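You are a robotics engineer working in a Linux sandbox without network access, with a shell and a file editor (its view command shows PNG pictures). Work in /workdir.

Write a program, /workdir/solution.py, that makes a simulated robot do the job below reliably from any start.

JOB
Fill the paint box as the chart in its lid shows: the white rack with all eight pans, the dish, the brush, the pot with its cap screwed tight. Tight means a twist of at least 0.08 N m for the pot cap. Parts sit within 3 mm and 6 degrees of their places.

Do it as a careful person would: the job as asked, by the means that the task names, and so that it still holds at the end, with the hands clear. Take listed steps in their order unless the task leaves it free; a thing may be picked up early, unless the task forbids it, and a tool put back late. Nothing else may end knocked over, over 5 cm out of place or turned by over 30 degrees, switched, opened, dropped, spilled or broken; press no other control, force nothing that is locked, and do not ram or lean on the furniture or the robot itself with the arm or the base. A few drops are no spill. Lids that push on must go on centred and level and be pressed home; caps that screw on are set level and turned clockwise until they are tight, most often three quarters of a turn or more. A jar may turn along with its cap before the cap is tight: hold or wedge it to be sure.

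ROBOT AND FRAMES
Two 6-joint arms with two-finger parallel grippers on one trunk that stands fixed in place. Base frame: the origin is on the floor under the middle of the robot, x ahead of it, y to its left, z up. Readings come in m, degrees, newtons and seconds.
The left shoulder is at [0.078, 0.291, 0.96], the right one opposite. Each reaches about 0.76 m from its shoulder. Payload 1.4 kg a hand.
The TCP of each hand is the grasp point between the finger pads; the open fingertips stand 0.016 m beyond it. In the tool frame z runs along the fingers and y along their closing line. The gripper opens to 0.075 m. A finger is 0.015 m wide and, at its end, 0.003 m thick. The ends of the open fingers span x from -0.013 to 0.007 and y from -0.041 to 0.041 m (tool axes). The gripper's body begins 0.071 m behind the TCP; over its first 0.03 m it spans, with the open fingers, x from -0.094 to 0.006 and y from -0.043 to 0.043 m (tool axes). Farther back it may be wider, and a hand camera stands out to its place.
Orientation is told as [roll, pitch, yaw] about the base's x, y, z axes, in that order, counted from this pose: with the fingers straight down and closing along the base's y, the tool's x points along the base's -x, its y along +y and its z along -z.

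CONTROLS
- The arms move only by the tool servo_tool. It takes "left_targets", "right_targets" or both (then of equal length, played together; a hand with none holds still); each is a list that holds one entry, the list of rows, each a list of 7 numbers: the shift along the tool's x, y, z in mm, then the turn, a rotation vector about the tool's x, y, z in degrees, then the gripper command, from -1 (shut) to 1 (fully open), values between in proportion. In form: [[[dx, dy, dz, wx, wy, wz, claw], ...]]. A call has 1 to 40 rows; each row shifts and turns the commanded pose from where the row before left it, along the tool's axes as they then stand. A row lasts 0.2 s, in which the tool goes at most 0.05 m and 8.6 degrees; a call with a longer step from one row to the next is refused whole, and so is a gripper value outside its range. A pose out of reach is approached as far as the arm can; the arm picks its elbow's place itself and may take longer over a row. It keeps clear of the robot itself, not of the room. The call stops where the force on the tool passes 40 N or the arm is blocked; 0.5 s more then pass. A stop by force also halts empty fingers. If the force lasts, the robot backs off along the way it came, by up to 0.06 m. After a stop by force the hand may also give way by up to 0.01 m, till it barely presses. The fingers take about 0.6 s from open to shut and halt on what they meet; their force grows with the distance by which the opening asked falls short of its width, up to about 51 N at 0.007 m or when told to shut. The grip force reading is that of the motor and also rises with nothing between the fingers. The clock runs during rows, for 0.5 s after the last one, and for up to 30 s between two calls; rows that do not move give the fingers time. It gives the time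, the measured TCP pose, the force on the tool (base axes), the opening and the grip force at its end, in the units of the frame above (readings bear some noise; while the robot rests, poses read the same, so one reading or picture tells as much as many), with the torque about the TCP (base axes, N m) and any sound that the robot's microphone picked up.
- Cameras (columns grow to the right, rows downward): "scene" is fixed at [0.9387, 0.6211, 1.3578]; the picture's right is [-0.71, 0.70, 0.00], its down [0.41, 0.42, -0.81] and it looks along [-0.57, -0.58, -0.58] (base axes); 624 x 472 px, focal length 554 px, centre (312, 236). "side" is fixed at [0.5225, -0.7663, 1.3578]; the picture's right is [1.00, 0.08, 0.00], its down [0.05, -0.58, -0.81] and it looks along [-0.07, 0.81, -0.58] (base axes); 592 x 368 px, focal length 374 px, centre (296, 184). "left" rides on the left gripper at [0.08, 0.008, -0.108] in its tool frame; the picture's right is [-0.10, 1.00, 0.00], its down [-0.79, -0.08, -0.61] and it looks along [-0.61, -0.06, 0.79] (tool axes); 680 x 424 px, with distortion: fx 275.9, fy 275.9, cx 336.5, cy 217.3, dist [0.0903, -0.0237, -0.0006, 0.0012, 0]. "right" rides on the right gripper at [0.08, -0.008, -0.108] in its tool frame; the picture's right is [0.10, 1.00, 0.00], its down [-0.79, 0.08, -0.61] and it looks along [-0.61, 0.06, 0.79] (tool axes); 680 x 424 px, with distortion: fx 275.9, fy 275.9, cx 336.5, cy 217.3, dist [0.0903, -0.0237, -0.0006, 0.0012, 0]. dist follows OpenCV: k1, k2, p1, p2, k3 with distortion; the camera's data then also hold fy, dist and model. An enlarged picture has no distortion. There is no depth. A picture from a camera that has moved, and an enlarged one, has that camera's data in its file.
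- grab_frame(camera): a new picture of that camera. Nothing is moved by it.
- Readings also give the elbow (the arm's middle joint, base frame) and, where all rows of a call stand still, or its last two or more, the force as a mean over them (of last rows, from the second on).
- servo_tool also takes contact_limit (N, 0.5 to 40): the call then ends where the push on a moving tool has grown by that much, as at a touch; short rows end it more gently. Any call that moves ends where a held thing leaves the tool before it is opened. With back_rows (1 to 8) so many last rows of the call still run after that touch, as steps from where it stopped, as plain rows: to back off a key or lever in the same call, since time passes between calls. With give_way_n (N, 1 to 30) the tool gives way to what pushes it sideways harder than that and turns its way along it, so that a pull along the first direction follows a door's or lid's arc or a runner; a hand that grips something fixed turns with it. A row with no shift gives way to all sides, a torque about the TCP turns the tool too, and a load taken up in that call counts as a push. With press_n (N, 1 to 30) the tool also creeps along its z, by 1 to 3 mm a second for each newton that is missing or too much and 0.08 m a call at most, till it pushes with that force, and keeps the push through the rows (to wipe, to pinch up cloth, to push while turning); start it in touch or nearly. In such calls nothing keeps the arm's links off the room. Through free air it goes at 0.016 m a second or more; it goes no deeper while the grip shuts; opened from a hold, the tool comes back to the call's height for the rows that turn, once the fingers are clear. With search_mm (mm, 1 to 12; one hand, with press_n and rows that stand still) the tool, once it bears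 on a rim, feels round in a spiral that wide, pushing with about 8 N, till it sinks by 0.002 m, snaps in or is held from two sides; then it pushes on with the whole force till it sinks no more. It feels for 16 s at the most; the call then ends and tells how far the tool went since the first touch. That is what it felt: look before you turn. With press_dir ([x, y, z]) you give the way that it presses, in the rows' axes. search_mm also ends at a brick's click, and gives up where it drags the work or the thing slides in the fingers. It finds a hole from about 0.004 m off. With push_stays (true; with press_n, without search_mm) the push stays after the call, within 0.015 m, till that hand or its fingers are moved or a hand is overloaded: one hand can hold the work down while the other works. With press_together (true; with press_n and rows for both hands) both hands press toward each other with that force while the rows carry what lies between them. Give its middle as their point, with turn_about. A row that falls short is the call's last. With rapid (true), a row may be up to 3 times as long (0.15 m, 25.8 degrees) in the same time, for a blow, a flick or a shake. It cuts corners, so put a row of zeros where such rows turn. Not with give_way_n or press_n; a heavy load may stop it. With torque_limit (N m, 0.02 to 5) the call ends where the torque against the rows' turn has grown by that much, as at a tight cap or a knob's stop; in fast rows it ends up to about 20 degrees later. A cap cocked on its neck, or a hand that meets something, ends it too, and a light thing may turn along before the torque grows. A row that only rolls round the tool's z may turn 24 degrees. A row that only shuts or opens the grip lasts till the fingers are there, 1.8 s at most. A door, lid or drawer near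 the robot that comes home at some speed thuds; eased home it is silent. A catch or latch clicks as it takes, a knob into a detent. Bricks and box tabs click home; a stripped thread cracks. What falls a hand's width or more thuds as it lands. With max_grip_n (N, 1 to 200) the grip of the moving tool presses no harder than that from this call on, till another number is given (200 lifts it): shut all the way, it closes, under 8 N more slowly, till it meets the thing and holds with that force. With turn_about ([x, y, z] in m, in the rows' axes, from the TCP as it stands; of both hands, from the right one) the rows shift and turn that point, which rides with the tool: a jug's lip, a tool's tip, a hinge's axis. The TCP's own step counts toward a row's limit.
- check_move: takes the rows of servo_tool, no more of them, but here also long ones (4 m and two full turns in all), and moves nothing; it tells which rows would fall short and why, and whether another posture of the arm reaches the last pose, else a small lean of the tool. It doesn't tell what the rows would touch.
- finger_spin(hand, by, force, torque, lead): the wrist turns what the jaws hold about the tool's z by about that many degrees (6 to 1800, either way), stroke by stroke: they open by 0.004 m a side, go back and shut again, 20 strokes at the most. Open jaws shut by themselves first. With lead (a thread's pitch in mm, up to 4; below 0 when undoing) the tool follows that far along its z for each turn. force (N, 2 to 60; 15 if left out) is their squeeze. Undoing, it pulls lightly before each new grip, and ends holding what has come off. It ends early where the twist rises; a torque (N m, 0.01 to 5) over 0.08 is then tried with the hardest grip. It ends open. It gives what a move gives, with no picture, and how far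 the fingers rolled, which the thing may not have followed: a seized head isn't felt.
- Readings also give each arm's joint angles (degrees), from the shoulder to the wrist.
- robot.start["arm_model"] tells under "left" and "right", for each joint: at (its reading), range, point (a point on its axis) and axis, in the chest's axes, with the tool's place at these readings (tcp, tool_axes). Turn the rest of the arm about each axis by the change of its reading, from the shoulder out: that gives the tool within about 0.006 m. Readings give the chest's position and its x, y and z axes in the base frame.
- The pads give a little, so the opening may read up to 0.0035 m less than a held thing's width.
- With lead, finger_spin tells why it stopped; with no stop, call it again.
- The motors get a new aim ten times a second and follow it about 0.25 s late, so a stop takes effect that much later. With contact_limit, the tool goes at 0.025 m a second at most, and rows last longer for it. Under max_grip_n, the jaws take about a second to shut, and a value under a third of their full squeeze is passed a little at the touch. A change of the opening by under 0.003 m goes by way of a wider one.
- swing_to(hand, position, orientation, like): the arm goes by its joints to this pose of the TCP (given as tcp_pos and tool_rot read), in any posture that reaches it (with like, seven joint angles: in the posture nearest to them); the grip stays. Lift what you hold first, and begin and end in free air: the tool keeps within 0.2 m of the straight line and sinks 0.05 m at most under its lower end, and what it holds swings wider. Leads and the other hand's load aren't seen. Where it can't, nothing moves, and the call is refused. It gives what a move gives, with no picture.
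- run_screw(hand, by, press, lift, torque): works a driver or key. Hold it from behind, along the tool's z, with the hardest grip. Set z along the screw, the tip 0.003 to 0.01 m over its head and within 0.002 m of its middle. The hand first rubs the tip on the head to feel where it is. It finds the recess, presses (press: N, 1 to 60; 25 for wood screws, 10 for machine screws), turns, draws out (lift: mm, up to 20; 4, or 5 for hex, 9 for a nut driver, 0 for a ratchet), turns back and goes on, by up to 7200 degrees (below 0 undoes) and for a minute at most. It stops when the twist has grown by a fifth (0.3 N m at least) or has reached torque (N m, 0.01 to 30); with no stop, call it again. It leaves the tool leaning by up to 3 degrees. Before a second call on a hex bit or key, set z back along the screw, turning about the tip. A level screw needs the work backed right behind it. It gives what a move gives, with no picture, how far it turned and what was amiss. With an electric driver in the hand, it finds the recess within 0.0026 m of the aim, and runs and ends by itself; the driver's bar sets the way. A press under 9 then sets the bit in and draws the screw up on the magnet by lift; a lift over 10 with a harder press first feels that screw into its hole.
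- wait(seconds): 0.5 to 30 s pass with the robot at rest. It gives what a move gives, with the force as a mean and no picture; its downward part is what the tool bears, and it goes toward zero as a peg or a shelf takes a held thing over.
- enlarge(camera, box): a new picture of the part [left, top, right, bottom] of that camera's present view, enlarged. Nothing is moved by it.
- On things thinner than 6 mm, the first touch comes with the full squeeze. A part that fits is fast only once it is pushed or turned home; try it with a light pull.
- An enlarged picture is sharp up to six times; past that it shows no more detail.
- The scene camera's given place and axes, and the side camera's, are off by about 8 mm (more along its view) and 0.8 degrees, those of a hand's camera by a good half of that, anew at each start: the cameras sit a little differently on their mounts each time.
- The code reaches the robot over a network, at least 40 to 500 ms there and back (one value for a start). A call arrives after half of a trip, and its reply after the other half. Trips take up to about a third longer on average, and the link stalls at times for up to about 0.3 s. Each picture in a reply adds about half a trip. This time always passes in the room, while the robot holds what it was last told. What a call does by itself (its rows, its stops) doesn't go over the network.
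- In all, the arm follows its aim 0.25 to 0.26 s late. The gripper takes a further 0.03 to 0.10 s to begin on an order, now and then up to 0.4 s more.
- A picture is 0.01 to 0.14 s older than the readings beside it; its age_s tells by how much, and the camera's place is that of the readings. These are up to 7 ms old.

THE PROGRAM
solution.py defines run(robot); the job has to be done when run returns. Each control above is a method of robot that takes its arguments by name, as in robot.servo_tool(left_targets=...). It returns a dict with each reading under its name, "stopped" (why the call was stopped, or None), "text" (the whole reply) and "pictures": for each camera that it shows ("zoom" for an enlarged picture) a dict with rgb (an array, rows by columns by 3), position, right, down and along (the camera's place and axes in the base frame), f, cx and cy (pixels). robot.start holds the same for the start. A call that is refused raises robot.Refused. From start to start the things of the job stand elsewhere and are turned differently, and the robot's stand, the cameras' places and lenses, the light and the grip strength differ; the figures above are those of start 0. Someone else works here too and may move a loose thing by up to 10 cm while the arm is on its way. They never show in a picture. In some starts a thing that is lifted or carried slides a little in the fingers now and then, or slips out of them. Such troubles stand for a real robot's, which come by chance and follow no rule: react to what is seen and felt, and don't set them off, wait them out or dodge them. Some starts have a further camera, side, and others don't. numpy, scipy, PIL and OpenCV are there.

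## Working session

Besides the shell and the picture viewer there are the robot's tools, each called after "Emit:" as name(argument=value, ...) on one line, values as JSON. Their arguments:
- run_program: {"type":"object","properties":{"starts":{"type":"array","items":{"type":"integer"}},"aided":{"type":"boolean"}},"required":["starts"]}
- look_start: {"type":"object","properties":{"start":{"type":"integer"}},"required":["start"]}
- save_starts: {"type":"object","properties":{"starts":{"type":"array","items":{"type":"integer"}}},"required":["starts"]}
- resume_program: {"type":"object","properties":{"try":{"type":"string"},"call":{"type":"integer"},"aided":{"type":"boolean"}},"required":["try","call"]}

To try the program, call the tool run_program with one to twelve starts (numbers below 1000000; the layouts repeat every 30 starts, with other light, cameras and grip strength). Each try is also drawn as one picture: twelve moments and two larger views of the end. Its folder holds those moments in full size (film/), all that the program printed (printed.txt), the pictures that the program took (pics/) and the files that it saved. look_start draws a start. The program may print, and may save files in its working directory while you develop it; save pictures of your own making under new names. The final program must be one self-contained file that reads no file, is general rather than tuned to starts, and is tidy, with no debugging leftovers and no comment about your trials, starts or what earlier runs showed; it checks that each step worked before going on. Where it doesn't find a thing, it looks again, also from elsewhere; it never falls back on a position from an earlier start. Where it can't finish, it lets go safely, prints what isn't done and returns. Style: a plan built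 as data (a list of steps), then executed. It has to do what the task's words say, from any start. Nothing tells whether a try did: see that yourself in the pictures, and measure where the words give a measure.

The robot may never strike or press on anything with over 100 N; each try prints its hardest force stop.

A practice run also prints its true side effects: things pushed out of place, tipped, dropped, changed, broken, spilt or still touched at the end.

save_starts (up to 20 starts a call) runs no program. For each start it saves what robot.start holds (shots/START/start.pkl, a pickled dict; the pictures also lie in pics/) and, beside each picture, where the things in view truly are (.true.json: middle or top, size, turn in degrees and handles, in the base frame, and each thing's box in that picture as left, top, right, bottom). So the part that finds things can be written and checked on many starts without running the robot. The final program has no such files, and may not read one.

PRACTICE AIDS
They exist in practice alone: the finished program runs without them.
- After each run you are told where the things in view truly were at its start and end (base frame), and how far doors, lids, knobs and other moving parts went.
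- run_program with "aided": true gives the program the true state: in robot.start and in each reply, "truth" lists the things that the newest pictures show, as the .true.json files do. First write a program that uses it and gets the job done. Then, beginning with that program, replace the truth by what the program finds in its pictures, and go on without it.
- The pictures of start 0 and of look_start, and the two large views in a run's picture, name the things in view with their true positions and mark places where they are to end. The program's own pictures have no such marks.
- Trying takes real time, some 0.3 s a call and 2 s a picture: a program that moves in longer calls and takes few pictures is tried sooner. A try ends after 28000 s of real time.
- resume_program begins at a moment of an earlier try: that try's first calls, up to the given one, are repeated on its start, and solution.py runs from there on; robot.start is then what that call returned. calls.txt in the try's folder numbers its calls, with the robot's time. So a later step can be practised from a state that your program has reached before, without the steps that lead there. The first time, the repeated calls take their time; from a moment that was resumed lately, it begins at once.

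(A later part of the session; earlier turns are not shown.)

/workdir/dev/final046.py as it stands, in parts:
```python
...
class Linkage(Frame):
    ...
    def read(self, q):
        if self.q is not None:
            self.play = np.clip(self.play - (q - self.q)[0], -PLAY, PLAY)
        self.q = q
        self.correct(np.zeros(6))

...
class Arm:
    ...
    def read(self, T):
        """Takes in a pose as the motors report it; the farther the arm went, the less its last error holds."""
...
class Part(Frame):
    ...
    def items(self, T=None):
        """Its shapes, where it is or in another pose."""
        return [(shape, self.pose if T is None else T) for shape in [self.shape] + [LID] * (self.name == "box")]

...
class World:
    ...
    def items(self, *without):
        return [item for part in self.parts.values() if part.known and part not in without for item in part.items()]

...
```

Emit:
run_program(starts=[340,341,342,343,344,345,346,347,348,349])

```text
start 340: the program ran to its end; ended at 1010 s after 547 calls; force stops 0; side effects: none; picture: runs/046_start340/film.png
truly, at the start (base frame, m): paint box middle [0.607, -0.052, 0.773], turned -87.0 degrees; pan rack middle [0.63, 0.273, 0.774], turned 91.0 degrees; yellow paint pan middle [0.451, 0.212, 0.768], turned -26.0 degrees; orange paint pan middle [0.562, 0.169, 0.768], turned 23.0 degrees; red paint pan middle [0.556, 0.366, 0.768], turned -141.0 degrees; pink paint pan middle [0.564, 0.292, 0.768], turned -157.0 degrees; purple paint pan middle [0.49, 0.136, 0.768], turned 123.0 degrees; blue paint pan middle [0.498, 0.185, 0.768], turned 84.0 degrees; green paint pan middle [0.467, 0.333, 0.768], turned 55.0 degrees; black paint pan middle [0.489, 0.034, 0.768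], turned -156.0 degrees; mixing dish middle [0.597, -0.242, 0.768], turned -151.0 degrees; water pot middle [0.487, -0.071, 0.774], turned 92.0 degrees; paint brush middle [0.478, -0.249, 0.766], turned -76.0 degrees; pot cap middle [0.538, -0.372, 0.766], turned 128.0 degrees; gold star middle [0.54, -0.44, 0.782], turned -91.0 degrees; paint box lid middle [0.719, -0.047, 0.836], turned to 110.0 degrees (shut 0.0, open 110.0)
truly, at the end (base frame, m): paint box middle [0.607, -0.052, 0.773], turned -87.0 degrees; pan rack middle [0.647, -0.05, 0.782], turned 93.0 degrees; yellow paint pan middle [0.642, 0.046, 0.78], turned -87.0 degrees; orange paint pan middle [0.643, 0.021, 0.78], turned 93.0 degrees; red paint pan middle [0.644, -0.004, 0.78], turned -87.0 degrees; pink paint pan middle [0.646, -0.03, 0.78], turned -87.0 degrees; purple paint pan middle [0.648, -0.071, 0.78], turned 93.0 degrees; blue paint pan middle [0.649, -0.096, 0.78], turned 93.0 degrees; green paint pan middle [0.65, -0.122, 0.78], turned 93.0 degrees; black paint pan middle [0.651, -0.147, 0.78], turned -87.0 degrees; mixing dish middle [0.601, -0.083, 0.776], turned -87.0 degrees; water pot middle [0.582, 0.032, 0.782], turned -178.0 degrees; paint brush middle [0.56, -0.085, 0.782], turned -87.0 degrees; pot cap middle [0.582, 0.032, 0.794], turned -139.0 degrees; gold star middle [0.54, -0.44, 0.782], turned -91.0 degrees; cross beam middle [0.51, -0.585, 0.765], turned -86.0 degrees
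truly, parts that move: paint box lid turns from 0 (shut) to 110 (open) degrees: 110 at the start, 110 to 110 on the way, 110 at the end
The box is filled and the cap is tight.

start 341: the program ran to its end; ended at 923 s after 527 calls; force stops 0; side effects: none; picture: runs/046_start341/film.png
truly, at the start (base frame, m): paint box middle [0.459, -0.141, 0.773], turned -87.0 degrees; pan rack middle [0.491, 0.144, 0.774], turned -85.0 degrees; yellow paint pan middle [0.333, -0.104, 0.768], turned 61.0 degrees; orange paint pan middle [0.413, 0.197, 0.768], turned -114.0 degrees; red paint pan middle [0.322, -0.043, 0.768], turned -162.0 degrees; pink paint pan middle [0.347, 0.254, 0.768], turned 1.0 degrees; purple paint pan middle [0.31, 0.036, 0.768], turned 18.0 degrees; blue paint pan middle [0.356, 0.204, 0.768], turned -179.0 degrees; green paint pan middle [0.377, 0.034, 0.768], turned -21.0 degrees; black paint pan middle [0.405, 0.103, 0.768], turned 99.0 degrees; mixing dish middle [0.494, -0.365, 0.768], turned -80.0 degrees; water pot middle [0.416, -0.36, 0.774], turned 38.0 degrees; paint brush middle [0.341, -0.321, 0.766], turned -104.0 degrees; pot cap middle [0.568, -0.368, 0.766], turned 158.0 degrees; gold star middle [0.39, -0.54, 0.782], turned -91.0 degrees; folded glasses middle [0.578, 0.07, 0.781], turned -86.0 degrees
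truly, at the end (base frame, m): paint box middle [0.459, -0.141, 0.773], turned -87.0 degrees; pan rack middle [0.499, -0.139, 0.782], turned -87.0 degrees; yellow paint pan middle [0.494, -0.043, 0.78], turned 93.0 degrees; orange paint pan middle [0.496, -0.068, 0.78], turned -87.0 degrees; red paint pan middle [0.497, -0.094, 0.78], turned -87.0 degrees; pink paint pan middle [0.498, -0.119, 0.78], turned -87.0 degrees; purple paint pan middle [0.5, -0.16, 0.78], turned -87.0 degrees; blue paint pan middle [0.501, -0.186, 0.78], turned 93.0 degrees; green paint pan middle [0.502, -0.211, 0.78], turned 93.0 degrees; black paint pan middle [0.504, -0.236, 0.78], turned 93.0 degrees; mixing dish middle [0.453, -0.172, 0.776], turned -88.0 degrees; water pot middle [0.434, -0.057, 0.782], turned 92.0 degrees; paint brush middle [0.413, -0.173, 0.782], turned -87.0 degrees; pot cap middle [0.434, -0.057, 0.794], turned -125.0 degrees; gold star middle [0.39, -0.54, 0.782], turned -91.0 degrees; turntable middle [0.51, -0.545, 0.858], turned -87.0 degrees
truly, parts that move: paint box lid turns from 0 (shut) to 110 (open) degrees: 110 at the start, 110 to 110 on the way, 110 at the end
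The box is filled and the cap is tight.

start 342: the program ran to its end; ended at 1176 s after 596 calls; force stops 0; side effects: none; picture: runs/046_start342/film.png
truly, at the start (base frame, m): paint box middle [0.59, -0.102, 0.773], turned -94.0 degrees; pan rack middle [0.623, 0.182, 0.774], turned -89.0 degrees; yellow paint pan middle [0.685, 0.188, 0.768], turned 156.0 degrees; orange paint pan middle [0.573, 0.165, 0.768], turned -169.0 degrees; red paint pan middle [0.474, 0.199, 0.768], turned -144.0 degrees; pink paint pan middle [0.493, 0.144, 0.768], turned 87.0 degrees; purple paint pan middle [0.536, 0.076, 0.768], turned -170.0 degrees; blue paint pan middle [0.464, 0.093, 0.768], turned 27.0 degrees; green paint pan middle [0.455, 0.003, 0.768], turned 137.0 degrees; black paint pan middle [0.475, -0.093, 0.768], turned -108.0 degrees; mixing dish middle [0.758, -0.355, 0.768], turned 147.0 degrees; water pot middle [0.56, -0.432, 0.774], turned 32.0 degrees; paint brush middle [0.468, -0.357, 0.766], turned -98.0 degrees; pot cap middle [0.652, -0.353, 0.766], turned -19.0 degrees; paint box lid middle [0.702, -0.109, 0.836], turned to 110.0 degrees (shut 0.0, open 110.0); gold star middle [0.54, -0.54, 0.782], turned -91.0 degrees
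truly, at the end (base frame, m): paint box middle [0.59, -0.102, 0.773], turned -94.0 degrees; pan rack middle [0.629, -0.104, 0.782], turned -94.0 degrees; yellow paint pan middle [0.635, -0.008, 0.78], turned 86.0 degrees; orange paint pan middle [0.633, -0.033, 0.78], turned -94.0 degrees; red paint pan middle [0.632, -0.058, 0.78], turned -94.0 degrees; pink paint pan middle [0.63, -0.084, 0.78], turned 86.0 degrees; purple paint pan middle [0.628, -0.125, 0.78], turned -94.0 degrees; blue paint pan middle [0.626, -0.15, 0.78], turned 87.0 degrees; green paint pan middle [0.624, -0.176, 0.78], turned 86.0 degrees; black paint pan middle [0.623, -0.201, 0.78], turned -94.0 degrees; mixing dish middle [0.58, -0.132, 0.776], turned -93.0 degrees; water pot middle [0.574, -0.016, 0.782], turned 86.0 degrees; paint brush middle [0.54, -0.128, 0.782], turned -94.0 degrees; pot cap middle [0.574, -0.016, 0.794], turned 37.0 degrees; gold star middle [0.54, -0.54, 0.782], turned -91.0 degrees; cross beam middle [0.51, -0.685, 0.765], turned -86.0 degrees
truly, parts that move: paint box lid turns from 0 (shut) to 110 (open) degrees: 110 at the start, 110 to 110 on the way, 110 at the end
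The box is filled and the cap is tight.

start 343: the program ran to its end; ended at 1078 s after 565 calls; force stops 0; side effects: none; picture: runs/046_start343/film.png
truly, at the start (base frame, m): paint box middle [0.503, 0.023, 0.773], turned -91.0 degrees; pan rack middle [0.521, 0.335, 0.774], turned -87.0 degrees; yellow paint pan middle [0.405, 0.316, 0.768], turned 44.0 degrees; orange paint pan middle [0.436, 0.194, 0.768], turned 27.0 degrees; red paint pan middle [0.444, 0.399, 0.768], turned -173.0 degrees; pink paint pan middle [0.343, 0.117, 0.768], turned -18.0 degrees; purple paint pan middle [0.364, 0.17, 0.768], turned 136.0 degrees; blue paint pan middle [0.458, 0.335, 0.768], turned 23.0 degrees; green paint pan middle [0.442, 0.247, 0.768], turned -156.0 degrees; black paint pan middle [0.709, 0.252, 0.768], turned 4.0 degrees; mixing dish middle [0.596, -0.2, 0.768], turned -13.0 degrees; water pot middle [0.357, -0.234, 0.774], turned -155.0 degrees; paint brush middle [0.453, -0.254, 0.766], turned -106.0 degrees; pot cap middle [0.365, -0.102, 0.766], turned 29.0 degrees; paint box lid middle [0.615, 0.022, 0.836], turned to 110.0 degrees (shut 0.0, open 110.0); folded glasses middle [0.628, 0.22, 0.781], turned -86.0 degrees
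truly, at the end (base frame, m): paint box middle [0.502, 0.023, 0.773], turned -91.0 degrees; pan rack middle [0.542, 0.023, 0.782], turned -91.0 degrees; yellow paint pan middle [0.543, 0.12, 0.78], turned 89.0 degrees; orange paint pan middle [0.543, 0.095, 0.78], turned 89.0 degrees; red paint pan middle [0.542, 0.069, 0.78], turned -91.0 degrees; pink paint pan middle [0.542, 0.043, 0.78], turned 89.0 degrees; purple paint pan middle [0.542, 0.003, 0.78], turned 89.0 degrees; blue paint pan middle [0.541, -0.023, 0.78], turned -91.0 degrees; green paint pan middle [0.541, -0.048, 0.78], turned 89.0 degrees; black paint pan middle [0.54, -0.074, 0.78], turned -90.0 degrees; mixing dish middle [0.494, -0.007, 0.776], turned 89.0 degrees; water pot middle [0.482, 0.108, 0.782], turned -91.0 degrees; paint brush middle [0.454, -0.008, 0.782], turned -91.0 degrees; pot cap middle [0.482, 0.108, 0.794], turned 103.0 degrees; gold star middle [0.44, -0.39, 0.782], turned -91.0 degrees; cross beam middle [0.41, -0.535, 0.765], turned -86.0 degrees
truly, parts that move: paint box lid turns from 0 (shut) to 110 (open) degrees: 110 at the start, 110 to 110 on the way, 110 at the end
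Trouble: the black or the rack is not where it should be.
The box is filled and the cap is tight.

start 344: the program ran to its end; ended at 1102 s after 567 calls; force stops 0; side effects: none; picture: runs/046_start344/film.png
truly, at the start (base frame, m): paint box middle [0.545, -0.13, 0.773], turned -90.0 degrees; pan rack middle [0.603, 0.163, 0.774], turned -86.0 degrees; yellow paint pan middle [0.525, 0.216, 0.768], turned 32.0 degrees; orange paint pan middle [0.426, 0.113, 0.768], turned -165.0 degrees; red paint pan middle [0.48, 0.256, 0.768], turned 179.0 degrees; pink paint pan middle [0.432, 0.004, 0.768], turned 37.0 degrees; purple paint pan middle [0.441, 0.211, 0.768], turned -168.0 degrees; blue paint pan middle [0.53, 0.096, 0.768], turned -60.0 degrees; green paint pan middle [0.481, 0.182, 0.768], turned -13.0 degrees; black paint pan middle [0.417, -0.077, 0.768], turned 29.0 degrees; mixing dish middle [0.547, -0.409, 0.768], turned -35.0 degrees; water pot middle [0.429, -0.202, 0.774], turned -22.0 degrees; paint brush middle [0.463, -0.367, 0.766], turned -91.0 degrees; pot cap middle [0.391, -0.28, 0.766], turned 20.0 degrees; paint box lid middle [0.657, -0.13, 0.836], turned to 110.0 degrees (shut 0.0, open 110.0); gold star middle [0.49, -0.54, 0.782], turned -91.0 degrees
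truly, at the end (base frame, m): paint box middle [0.545, -0.13, 0.773], turned -90.0 degrees; pan rack middle [0.585, -0.13, 0.782], turned -90.0 degrees; yellow paint pan middle [0.584, -0.033, 0.78], turned 90.0 degrees; orange paint pan middle [0.584, -0.059, 0.78], turned -90.0 degrees; red paint pan middle [0.585, -0.084, 0.78], turned -90.0 degrees; pink paint pan middle [0.585, -0.11, 0.78], turned 90.0 degrees; purple paint pan middle [0.585, -0.151, 0.78], turned -90.0 degrees; blue paint pan middle [0.585, -0.176, 0.78], turned -90.0 degrees; green paint pan middle [0.585, -0.202, 0.78], turned 90.0 degrees; black paint pan middle [0.585, -0.227, 0.78], turned 90.0 degrees; mixing dish middle [0.537, -0.16, 0.776], turned -90.0 degrees; water pot middle [0.524, -0.045, 0.782], turned 0.0 degrees; paint brush middle [0.497, -0.161, 0.782], turned -90.0 degrees; pot cap middle [0.524, -0.045, 0.794], turned 81.0 degrees; gold star middle [0.49, -0.54, 0.782], turned -91.0 degrees; cross beam middle [0.46, -0.685, 0.765], turned -86.0 degrees
truly, parts that move: paint box lid turns from 0 (shut) to 110 (open) degrees: 110 at the start, 110 to 110 on the way, 110 at the end
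The box is filled and the cap is tight.

start 345: the program ran to its end; ended at 935 s after 509 calls; force stops 0; side effects: none; picture: runs/046_start345/film.png
truly, at the start (base frame, m): paint box middle [0.499, -0.007, 0.773], turned -88.0 degrees; pan rack middle [0.551, 0.297, 0.774], turned -82.0 degrees; yellow paint pan middle [0.439, 0.215, 0.768], turned -99.0 degrees; orange paint pan middle [0.476, 0.162, 0.768], turned -137.0 degrees; red paint pan middle [0.38, 0.041, 0.768], turned -141.0 degrees; pink paint pan middle [0.375, 0.208, 0.768], turned 31.0 degrees; purple paint pan middle [0.474, 0.284, 0.768], turned 0.0 degrees; blue paint pan middle [0.358, 0.361, 0.768], turned 94.0 degrees; green paint pan middle [0.358, 0.157, 0.768], turned -57.0 degrees; black paint pan middle [0.379, -0.012, 0.768], turned -81.0 degrees; mixing dish middle [0.657, -0.303, 0.768], turned 127.0 degrees; water pot middle [0.361, -0.183, 0.774], turned -97.0 degrees; paint brush middle [0.482, -0.239, 0.766], turned -111.0 degrees; pot cap middle [0.378, -0.106, 0.766], turned -154.0 degrees; paint box lid middle [0.612, -0.002, 0.836], turned to 110.0 degrees (shut 0.0, open 110.0); gold star middle [0.44, -0.44, 0.782], turned -91.0 degrees
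truly, at the end (base frame, m): paint box middle [0.499, -0.006, 0.773], turned -88.0 degrees; pan rack middle [0.539, -0.005, 0.782], turned -88.0 degrees; yellow paint pan middle [0.535, 0.092, 0.78], turned -88.0 degrees; orange paint pan middle [0.536, 0.066, 0.78], turned -88.0 degrees; red paint pan middle [0.537, 0.041, 0.78], turned -87.0 degrees; pink paint pan middle [0.538, 0.016, 0.78], turned -88.0 degrees; purple paint pan middle [0.539, -0.025, 0.78], turned -88.0 degrees; blue paint pan middle [0.54, -0.05, 0.78], turned 93.0 degrees; green paint pan middle [0.541, -0.076, 0.78], turned -88.0 degrees; black paint pan middle [0.543, -0.102, 0.78], turned -88.0 degrees; mixing dish middle [0.492, -0.036, 0.776], turned 92.0 degrees; water pot middle [0.475, 0.078, 0.782], turned 1.0 degrees; paint brush middle [0.452, -0.038, 0.782], turned -88.0 degrees; pot cap middle [0.475, 0.078, 0.794], turned -92.0 degrees; gold star middle [0.44, -0.44, 0.782], turned -91.0 degrees; cross beam middle [0.41, -0.585, 0.765], turned -86.0 degrees
truly, parts that move: paint box lid turns from 0 (shut) to 110 (open) degrees: 110 at the start, 110 to 110 on the way, 110 at the end
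The box is filled and the cap is tight.

start 346: the program ran to its end; ended at 1206 s after 571 calls; force stops 0; side effects: none; picture: runs/046_start346/film.png
truly, at the start (base frame, m): paint box middle [0.499, 0.024, 0.773], turned -91.0 degrees; pan rack middle [0.54, 0.315, 0.774], turned -101.0 degrees; yellow paint pan middle [0.398, 0.201, 0.768], turned 47.0 degrees; orange paint pan middle [0.457, 0.267, 0.768], turned -99.0 degrees; red paint pan middle [0.364, 0.406, 0.768], turned 116.0 degrees; pink paint pan middle [0.389, 0.349, 0.768], turned -91.0 degrees; purple paint pan middle [0.462, 0.315, 0.768], turned -71.0 degrees; blue paint pan middle [0.378, 0.285, 0.768], turned -124.0 degrees; green paint pan middle [0.372, -0.082, 0.768], turned -21.0 degrees; black paint pan middle [0.373, 0.135, 0.768], turned -112.0 degrees; mixing dish middle [0.639, -0.279, 0.768], turned 18.0 degrees; water pot middle [0.377, 0.056, 0.774], turned -50.0 degrees; paint brush middle [0.428, -0.26, 0.766], turned -130.0 degrees; pot cap middle [0.62, -0.102, 0.766], turned -48.0 degrees; paint box lid middle [0.612, 0.023, 0.836], turned to 110.0 degrees (shut 0.0, open 110.0); gold star middle [0.44, -0.39, 0.782], turned -91.0 degrees
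truly, at the end (base frame, m): paint box middle [0.492, 0.033, 0.773], turned -89.0 degrees; pan rack middle [0.532, 0.034, 0.782], turned -89.0 degrees; yellow paint pan middle [0.531, 0.131, 0.78], turned 91.0 degrees; orange paint pan middle [0.531, 0.106, 0.78], turned -89.0 degrees; red paint pan middle [0.531, 0.08, 0.78], turned -89.0 degrees; pink paint pan middle [0.532, 0.055, 0.78], turned -89.0 degrees; purple paint pan middle [0.533, 0.014, 0.78], turned 91.0 degrees; blue paint pan middle [0.533, -0.012, 0.78], turned -89.0 degrees; green paint pan middle [0.533, -0.037, 0.78], turned 90.0 degrees; black paint pan middle [0.533, -0.063, 0.78], turned -89.0 degrees; mixing dish middle [0.485, 0.004, 0.776], turned 90.0 degrees; water pot middle [0.47, 0.118, 0.782], turned 1.0 degrees; paint brush middle [0.445, 0.003, 0.782], turned -89.0 degrees; pot cap middle [0.47, 0.118, 0.794], turned 29.0 degrees; gold star middle [0.44, -0.39, 0.782], turned -91.0 degrees; cross beam middle [0.41, -0.535, 0.765], turned -86.0 degrees
truly, parts that move: paint box lid turns from 0 (shut) to 110 (open) degrees: 110 at the start, 110 to 110 on the way, 110 at the end
The box is filled and the cap is tight.

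start 347: the program ran to its end; ended at 934 s after 502 calls; force stops 0; side effects: none; picture: runs/046_start347/film.png
truly, at the start (base frame, m): paint box middle [0.445, -0.03, 0.773], turned -90.0 degrees; pan rack middle [0.49, 0.251, 0.774], turned -99.0 degrees; yellow paint pan middle [0.346, 0.141, 0.768], turned 154.0 degrees; orange paint pan middle [0.332, 0.285, 0.768], turned 65.0 degrees; red paint pan middle [0.414, 0.308, 0.768], turned 29.0 degrees; pink paint pan middle [0.322, -0.023, 0.768], turned -150.0 degrees; purple paint pan middle [0.318, 0.215, 0.768], turned 69.0 degrees; blue paint pan middle [0.352, 0.372, 0.768], turned 100.0 degrees; green paint pan middle [0.333, -0.082, 0.768], turned 154.0 degrees; black paint pan middle [0.412, 0.194, 0.768], turned -36.0 degrees; mixing dish middle [0.531, -0.259, 0.768], turned 85.0 degrees; water pot middle [0.332, -0.381, 0.774], turned 40.0 degrees; paint brush middle [0.329, -0.231, 0.766], turned -95.0 degrees; pot cap middle [0.436, -0.211, 0.766], turned -78.0 degrees; paint box lid middle [0.558, -0.03, 0.836], turned to 110.0 degrees (shut 0.0, open 110.0); folded glasses middle [0.578, 0.17, 0.781], turned -86.0 degrees
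truly, at the end (base frame, m): paint box middle [0.445, -0.03, 0.773], turned -90.0 degrees; pan rack middle [0.484, -0.03, 0.782], turned -90.0 degrees; yellow paint pan middle [0.484, 0.067, 0.78], turned -91.0 degrees; orange paint pan middle [0.485, 0.042, 0.78], turned 90.0 degrees; red paint pan middle [0.484, 0.016, 0.78], turned 90.0 degrees; pink paint pan middle [0.484, -0.009, 0.78], turned -90.0 degrees; purple paint pan middle [0.484, -0.05, 0.78], turned -90.0 degrees; blue paint pan middle [0.484, -0.076, 0.78], turned 90.0 degrees; green paint pan middle [0.484, -0.101, 0.78], turned -90.0 degrees; black paint pan middle [0.484, -0.127, 0.78], turned -90.0 degrees; mixing dish middle [0.437, -0.06, 0.776], turned 90.0 degrees; water pot middle [0.424, 0.055, 0.782], turned 89.0 degrees; paint brush middle [0.397, -0.059, 0.782], turned -90.0 degrees; pot cap middle [0.424, 0.055, 0.794], turned -19.0 degrees; gold star middle [0.39, -0.44, 0.782], turned -91.0 degrees; cross beam middle [0.36, -0.585, 0.765], turned -86.0 degrees
truly, parts that move: paint box lid turns from 0 (shut) to 110 (open) degrees: 110 at the start, 110 to 110 on the way, 110 at the end
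The box is filled and the cap is tight.

start 348: the program ran to its end; ended at 1252 s after 613 calls; force stops 0; side effects: none; picture: runs/046_start348/film.png
truly, at the start (base frame, m): paint box middle [0.545, -0.18, 0.773], turned -90.0 degrees; pan rack middle [0.573, 0.11, 0.774], turned -71.0 degrees; yellow paint pan middle [0.464, 0.043, 0.768], turned 18.0 degrees; orange paint pan middle [0.433, -0.258, 0.768], turned 40.0 degrees; red paint pan middle [0.412, -0.019, 0.768], turned -22.0 degrees; pink paint pan middle [0.435, -0.144, 0.768], turned -172.0 degrees; purple paint pan middle [0.479, 0.116, 0.768], turned -129.0 degrees; blue paint pan middle [0.45, 0.215, 0.768], turned 172.0 degrees; green paint pan middle [0.426, 0.133, 0.768], turned 36.0 degrees; black paint pan middle [0.433, -0.077, 0.768], turned -96.0 degrees; mixing dish middle [0.544, -0.392, 0.768], turned -81.0 degrees; water pot middle [0.641, -0.354, 0.774], turned -11.0 degrees; paint brush middle [0.46, -0.436, 0.766], turned -83.0 degrees; pot cap middle [0.699, -0.415, 0.766], turned 82.0 degrees; paint box lid middle [0.657, -0.18, 0.836], turned to 110.0 degrees (shut 0.0, open 110.0)
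truly, at the end (base frame, m): paint box middle [0.519, -0.182, 0.773], turned -88.0 degrees; pan rack middle [0.558, -0.18, 0.782], turned -88.0 degrees; yellow paint pan middle [0.554, -0.083, 0.78], turned 92.0 degrees; orange paint pan middle [0.555, -0.109, 0.78], turned -88.0 degrees; red paint pan middle [0.556, -0.135, 0.78], turned -88.0 degrees; pink paint pan middle [0.557, -0.16, 0.78], turned -88.0 degrees; purple paint pan middle [0.558, -0.201, 0.78], turned 92.0 degrees; blue paint pan middle [0.559, -0.227, 0.78], turned 92.0 degrees; green paint pan middle [0.56, -0.252, 0.78], turned 92.0 degrees; black paint pan middle [0.561, -0.277, 0.78], turned -88.0 degrees; mixing dish middle [0.511, -0.212, 0.776], turned -88.0 degrees; water pot middle [0.495, -0.098, 0.782], turned 2.0 degrees; paint brush middle [0.471, -0.215, 0.782], turned -88.0 degrees; pot cap middle [0.495, -0.098, 0.794], turned 159.0 degrees; gold star middle [0.49, -0.59, 0.782], turned -91.0 degrees; cross beam middle [0.46, -0.735, 0.765], turned -86.0 degrees
truly, parts that move: paint box lid turns from 0 (shut) to 110 (open) degrees: 110 at the start, 110 to 110 on the way, 110 at the end
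The box is filled and the cap is tight.

start 349: the program ran to its end; ended at 1034 s after 554 calls; force stops 0; side effects: none; picture: runs/046_start349/film.png
truly, at the start (base frame, m): paint box middle [0.449, -0.113, 0.773], turned -90.0 degrees; pan rack middle [0.487, 0.188, 0.774], turned -93.0 degrees; yellow paint pan middle [0.327, 0.111, 0.768], turned -2.0 degrees; orange paint pan middle [0.37, 0.056, 0.768], turned 7.0 degrees; red paint pan middle [0.393, 0.182, 0.768], turned -76.0 degrees; pink paint pan middle [0.346, -0.245, 0.768], turned -2.0 degrees; purple paint pan middle [0.379, 0.116, 0.768], turned -35.0 degrees; blue paint pan middle [0.554, 0.196, 0.768], turned -48.0 degrees; green paint pan middle [0.332, -0.017, 0.768], turned 11.0 degrees; black paint pan middle [0.33, 0.26, 0.768], turned 19.0 degrees; mixing dish middle [0.424, -0.315, 0.768], turned 98.0 degrees; water pot middle [0.582, -0.259, 0.774], turned -91.0 degrees; paint brush middle [0.354, -0.386, 0.766], turned -84.0 degrees; pot cap middle [0.519, -0.446, 0.766], turned -140.0 degrees; gold star middle [0.39, -0.54, 0.782], turned -91.0 degrees; cross beam middle [0.36, -0.685, 0.765], turned -86.0 degrees
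truly, at the end (base frame, m): paint box middle [0.449, -0.112, 0.773], turned -90.0 degrees; pan rack middle [0.489, -0.112, 0.782], turned -90.0 degrees; yellow paint pan middle [0.489, -0.015, 0.78], turned 90.0 degrees; orange paint pan middle [0.489, -0.041, 0.78], turned -90.0 degrees; red paint pan middle [0.489, -0.066, 0.78], turned -90.0 degrees; pink paint pan middle [0.489, -0.092, 0.78], turned 90.0 degrees; purple paint pan middle [0.488, -0.133, 0.78], turned -90.0 degrees; blue paint pan middle [0.488, -0.158, 0.78], turned -90.0 degrees; green paint pan middle [0.488, -0.184, 0.78], turned 90.0 degrees; black paint pan middle [0.488, -0.21, 0.78], turned 90.0 degrees; mixing dish middle [0.441, -0.142, 0.776], turned 90.0 degrees; water pot middle [0.429, -0.027, 0.782], turned -1.0 degrees; paint brush middle [0.401, -0.142, 0.782], turned -90.0 degrees; pot cap middle [0.429, -0.027, 0.794], turned -51.0 degrees; gold star middle [0.39, -0.54, 0.782], turned -91.0 degrees; cross beam middle [0.36, -0.685, 0.765], turned -86.0 degrees
truly, parts that move: paint box lid turns from 0 (shut) to 110 (open) degrees: 110 at the start, 110 to 110 on the way, 110 at the end
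The box is filled and the cap is tight.
```

```bash
cd /workdir; cmp solution.py dev/final046.py && cmp solution.py runs/046_start340/solution.py && echo same; cat > /tmp/chk.py <<'E'
import numpy as np
# true end poses as reported: box, rack, 8 pans, dish, pot, brush, cap  (x,y,z,yaw)
E={340:"607 -52 773 -87;647 -50 782 93;642 46 780 -87;643 21 780 93;644 -4 780 -87;646 -30 780 -87;648 -71 780 93;649 -96 780 93;650 -122 780 93;651 -147 780 -87;601 -83 776 -87;582 32 782 -178;560 -85 782 -87;582 32 794 -139",
341:"459 -141 773 -87;499 -139 782 -87;494 -43 780 93;496 -68 780 -87;497 -94 780 -87;498 -119 780 -87;500 -160 780 -87;501 -186 780 93;502 -211 780 93;504 -236 780 93;453 -172 776 -88;434 -57 782 92;413 -173 782 -87;434 -57 794 -125",
342:"590 -102 773 -94;629 -104 782 -94;635 -8 780 86;633 -33 780 -94;632 -58 780 -94;630 -84 780 86;628 -125 780 -94;626 -150 780 87;624 -176 780 86;623 -201 780 -94;580 -132 776 -93;574 -16 782 86;540 -128 782 -94;574 -16 794 37",
343:"502 23 773 -91;542 23 782 -91;543 120 780 89;543 95 780 89;542 69 780 -91;542 43 780 89;542 3 780 89;541 -23 780 -91;541 -48 780 89;540 -74 780 -90;494 -7 776 89;482 108 782 -91;454 -8 782 -91;482 108 794 103",
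344:"545 -130 773 -90;585 -130 782 -90;584 -33 780 90;584 -59 780 -90;585 -84 780 -90;585 -110 780 90;585 -151 780 -90;585 -176 780 -90;585 -202 780 90;585 -227 780 90;537 -160 776 -90;524 -45 782 0;497 -161 782 -90;524 -45 794 81",
345:"499 -6 773 -88;539 -5 782 -88;535 92 780 -88;536 66 780 -88;537 41 780 -87;538 16 780 -88;539 -25 780 -88;540 -50 780 93;541 -76 780 -88;543 -102 780 -88;492 -36 776 92;475 78 782 1;452 -38 782 -88;475 78 794 -92",
346:"492 33 773 -89;532 34 782 -89;531 131 780 91;531 106 780 -89;531 80 780 -89;532 55 780 -89;533 14 780 91;533 -12 780 -89;533 -37 780 90;533 -63 780 -89;485 4 776 90;470 118 782 1;445 3 782 -89;470 118 794 29",
347:"445 -30 773 -90;484 -30 782 -90;484 67 780 -91;485 42 780 90;484 16 780 90;484 -9 780 -90;484 -50 780 -90;484 -76 780 90;484 -101 780 -90;484 -127 780 -90;437 -60 776 90;424 55 782 89;397 -59 782 -90;424 55 794 -19",
348:"519 -182 773 -88;558 -180 782 -88;554 -83 780 92;555 -109 780 -88;556 -135 780 -88;557 -160 780 -88;558 -201 780 92;559 -227 780 92;560 -252 780 92;561 -277 780 -88;511 -212 776 -88;495 -98 782 2;471 -215 782 -88;495 -98 794 159",
349:"449 -112 773 -90;489 -112 782 -90;489 -15 780 90;489 -41 780 -90;489 -66 780 -90;489 -92 780 90;488 -133 780 -90;488 -158 780 -90;488 -184 780 90;488 -210 780 90;441 -142 776 90;429 -27 782 -1;401 -142 782 -90;429 -27 794 -51"}
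W=[97,71.5,46,20.5,-20.5,-46,-71.5,-97]
goal=np.array([(39.5,0,782)]+[(39.5,y,780) for y in W]+[(-8,-30,776),(-21,85,782),(-48,-30,782),(-21,85,794)])
per=np.array([180]*10+[90,360,1])
for s,t in E.items():
    a=np.array([r.split() for r in t.split(';')],float);b,p=a[0],a[1:];c,n=np.cos(np.radians(b[3]+90)),np.sin(np.radians(b[3]+90))
    d=p[:,:2]-b[:2];l=np.c_[d[:,0]*c+d[:,1]*n,-d[:,0]*n+d[:,1]*c,p[:,2]]
    print(s,'worst mm %.1f'%np.linalg.norm(l-goal,axis=1).max(),'worst deg %.0f'%np.abs((p[:,3]-b[3]+per/2)%per-per/2)[:-1].max())
E
python /tmp/chk.py; python - <<'E'
import cv2,numpy as np
ims=[cv2.putText(cv2.resize(cv2.imread(f'/workdir/runs/046_start{s}/film.png')[400:600,960:1280],(400,250),interpolation=cv2.INTER_CUBIC),str(s),(5,240),0,.7,(255,255,255),2) for s in range(340,350)]
import glob
ims=[]
for s in range(340,350):
    im=cv2.imread(sorted(glob.glob(f'/workdir/runs/046_start{s}/film/*.png'))[-1]);ims.append(cv2.putText(cv2.resize(im,(480,360),interpolation=cv2.INTER_AREA),str(s),(5,350),0,.8,(255,255,255),2))
ims+=[ims[0]*0]*2
cv2.imwrite('/tmp/a.png',np.vstack([np.hstack(ims[k:k+4]) for k in (0,4,8)]))
E
```

```text
same
340 worst mm 1.1 worst deg 1
341 worst mm 1.4 worst deg 1
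342 worst mm 1.5 worst deg 1
343 worst mm 1.9 worst deg 1
344 worst mm 1.0 worst deg 0
345 worst mm 1.2 worst deg 1
346 worst mm 1.4 worst deg 1
347 worst mm 1.0 worst deg 1
348 worst mm 1.7 worst deg 0
349 worst mm 1.1 worst deg 1
```

View /tmp/a.png

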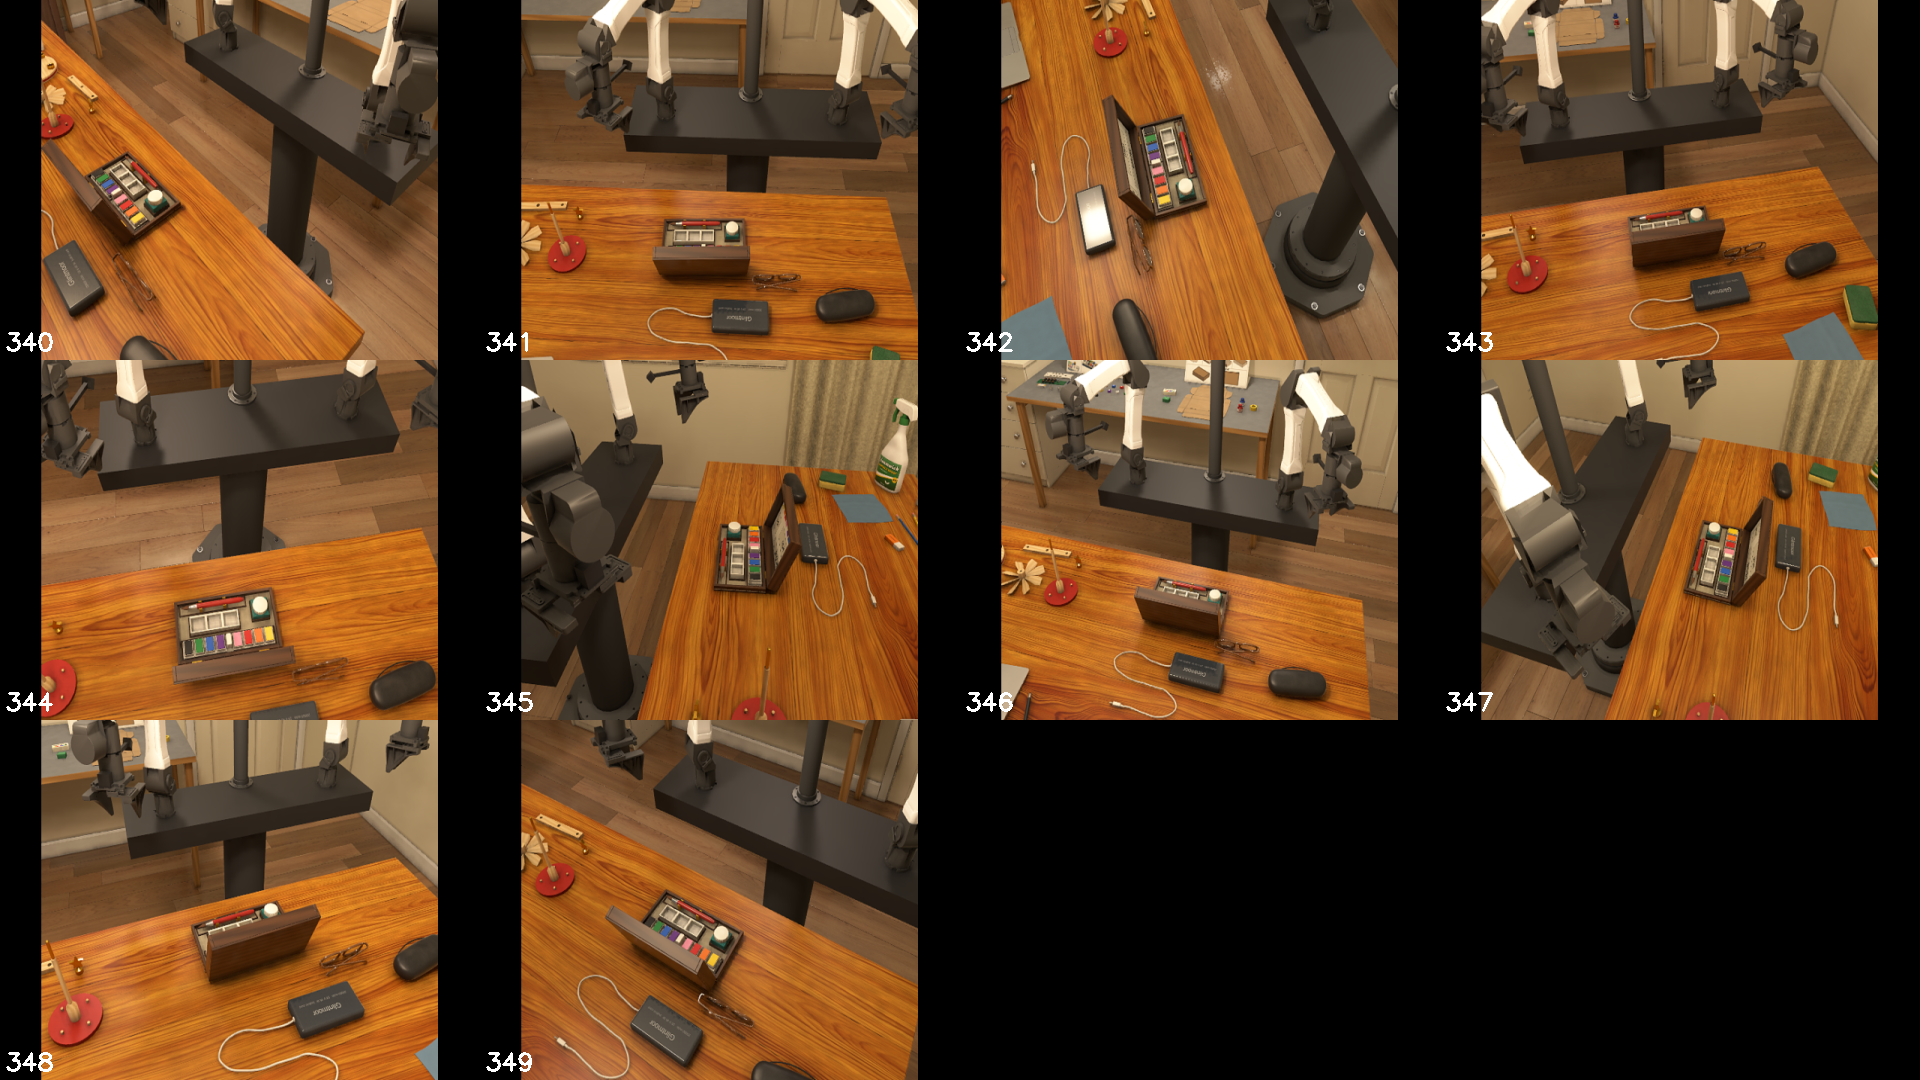

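```bash
cd /workdir && cmp solution.py dev/final046.py && echo identical; wc -l solution.py; python3 -c "import ast;ast.parse(open('solution.py').read());print('parses')"; grep -nE "open\(|pickle|truth|imread|imwrite|\.save\(" solution.py | head; ls -d */ | head -30
```

```text
identical
2523 solution.py
parses
dev/
pics/
runs/
shots/
src/
src_042/
src_old1/
src_old10/
src_old11/
src_old12/
src_old2/
src_old3/
src_old4/
src_old5/
src_old6/
src_old7/
src_old8/
src_old9/
start0/
tools/
view/
```

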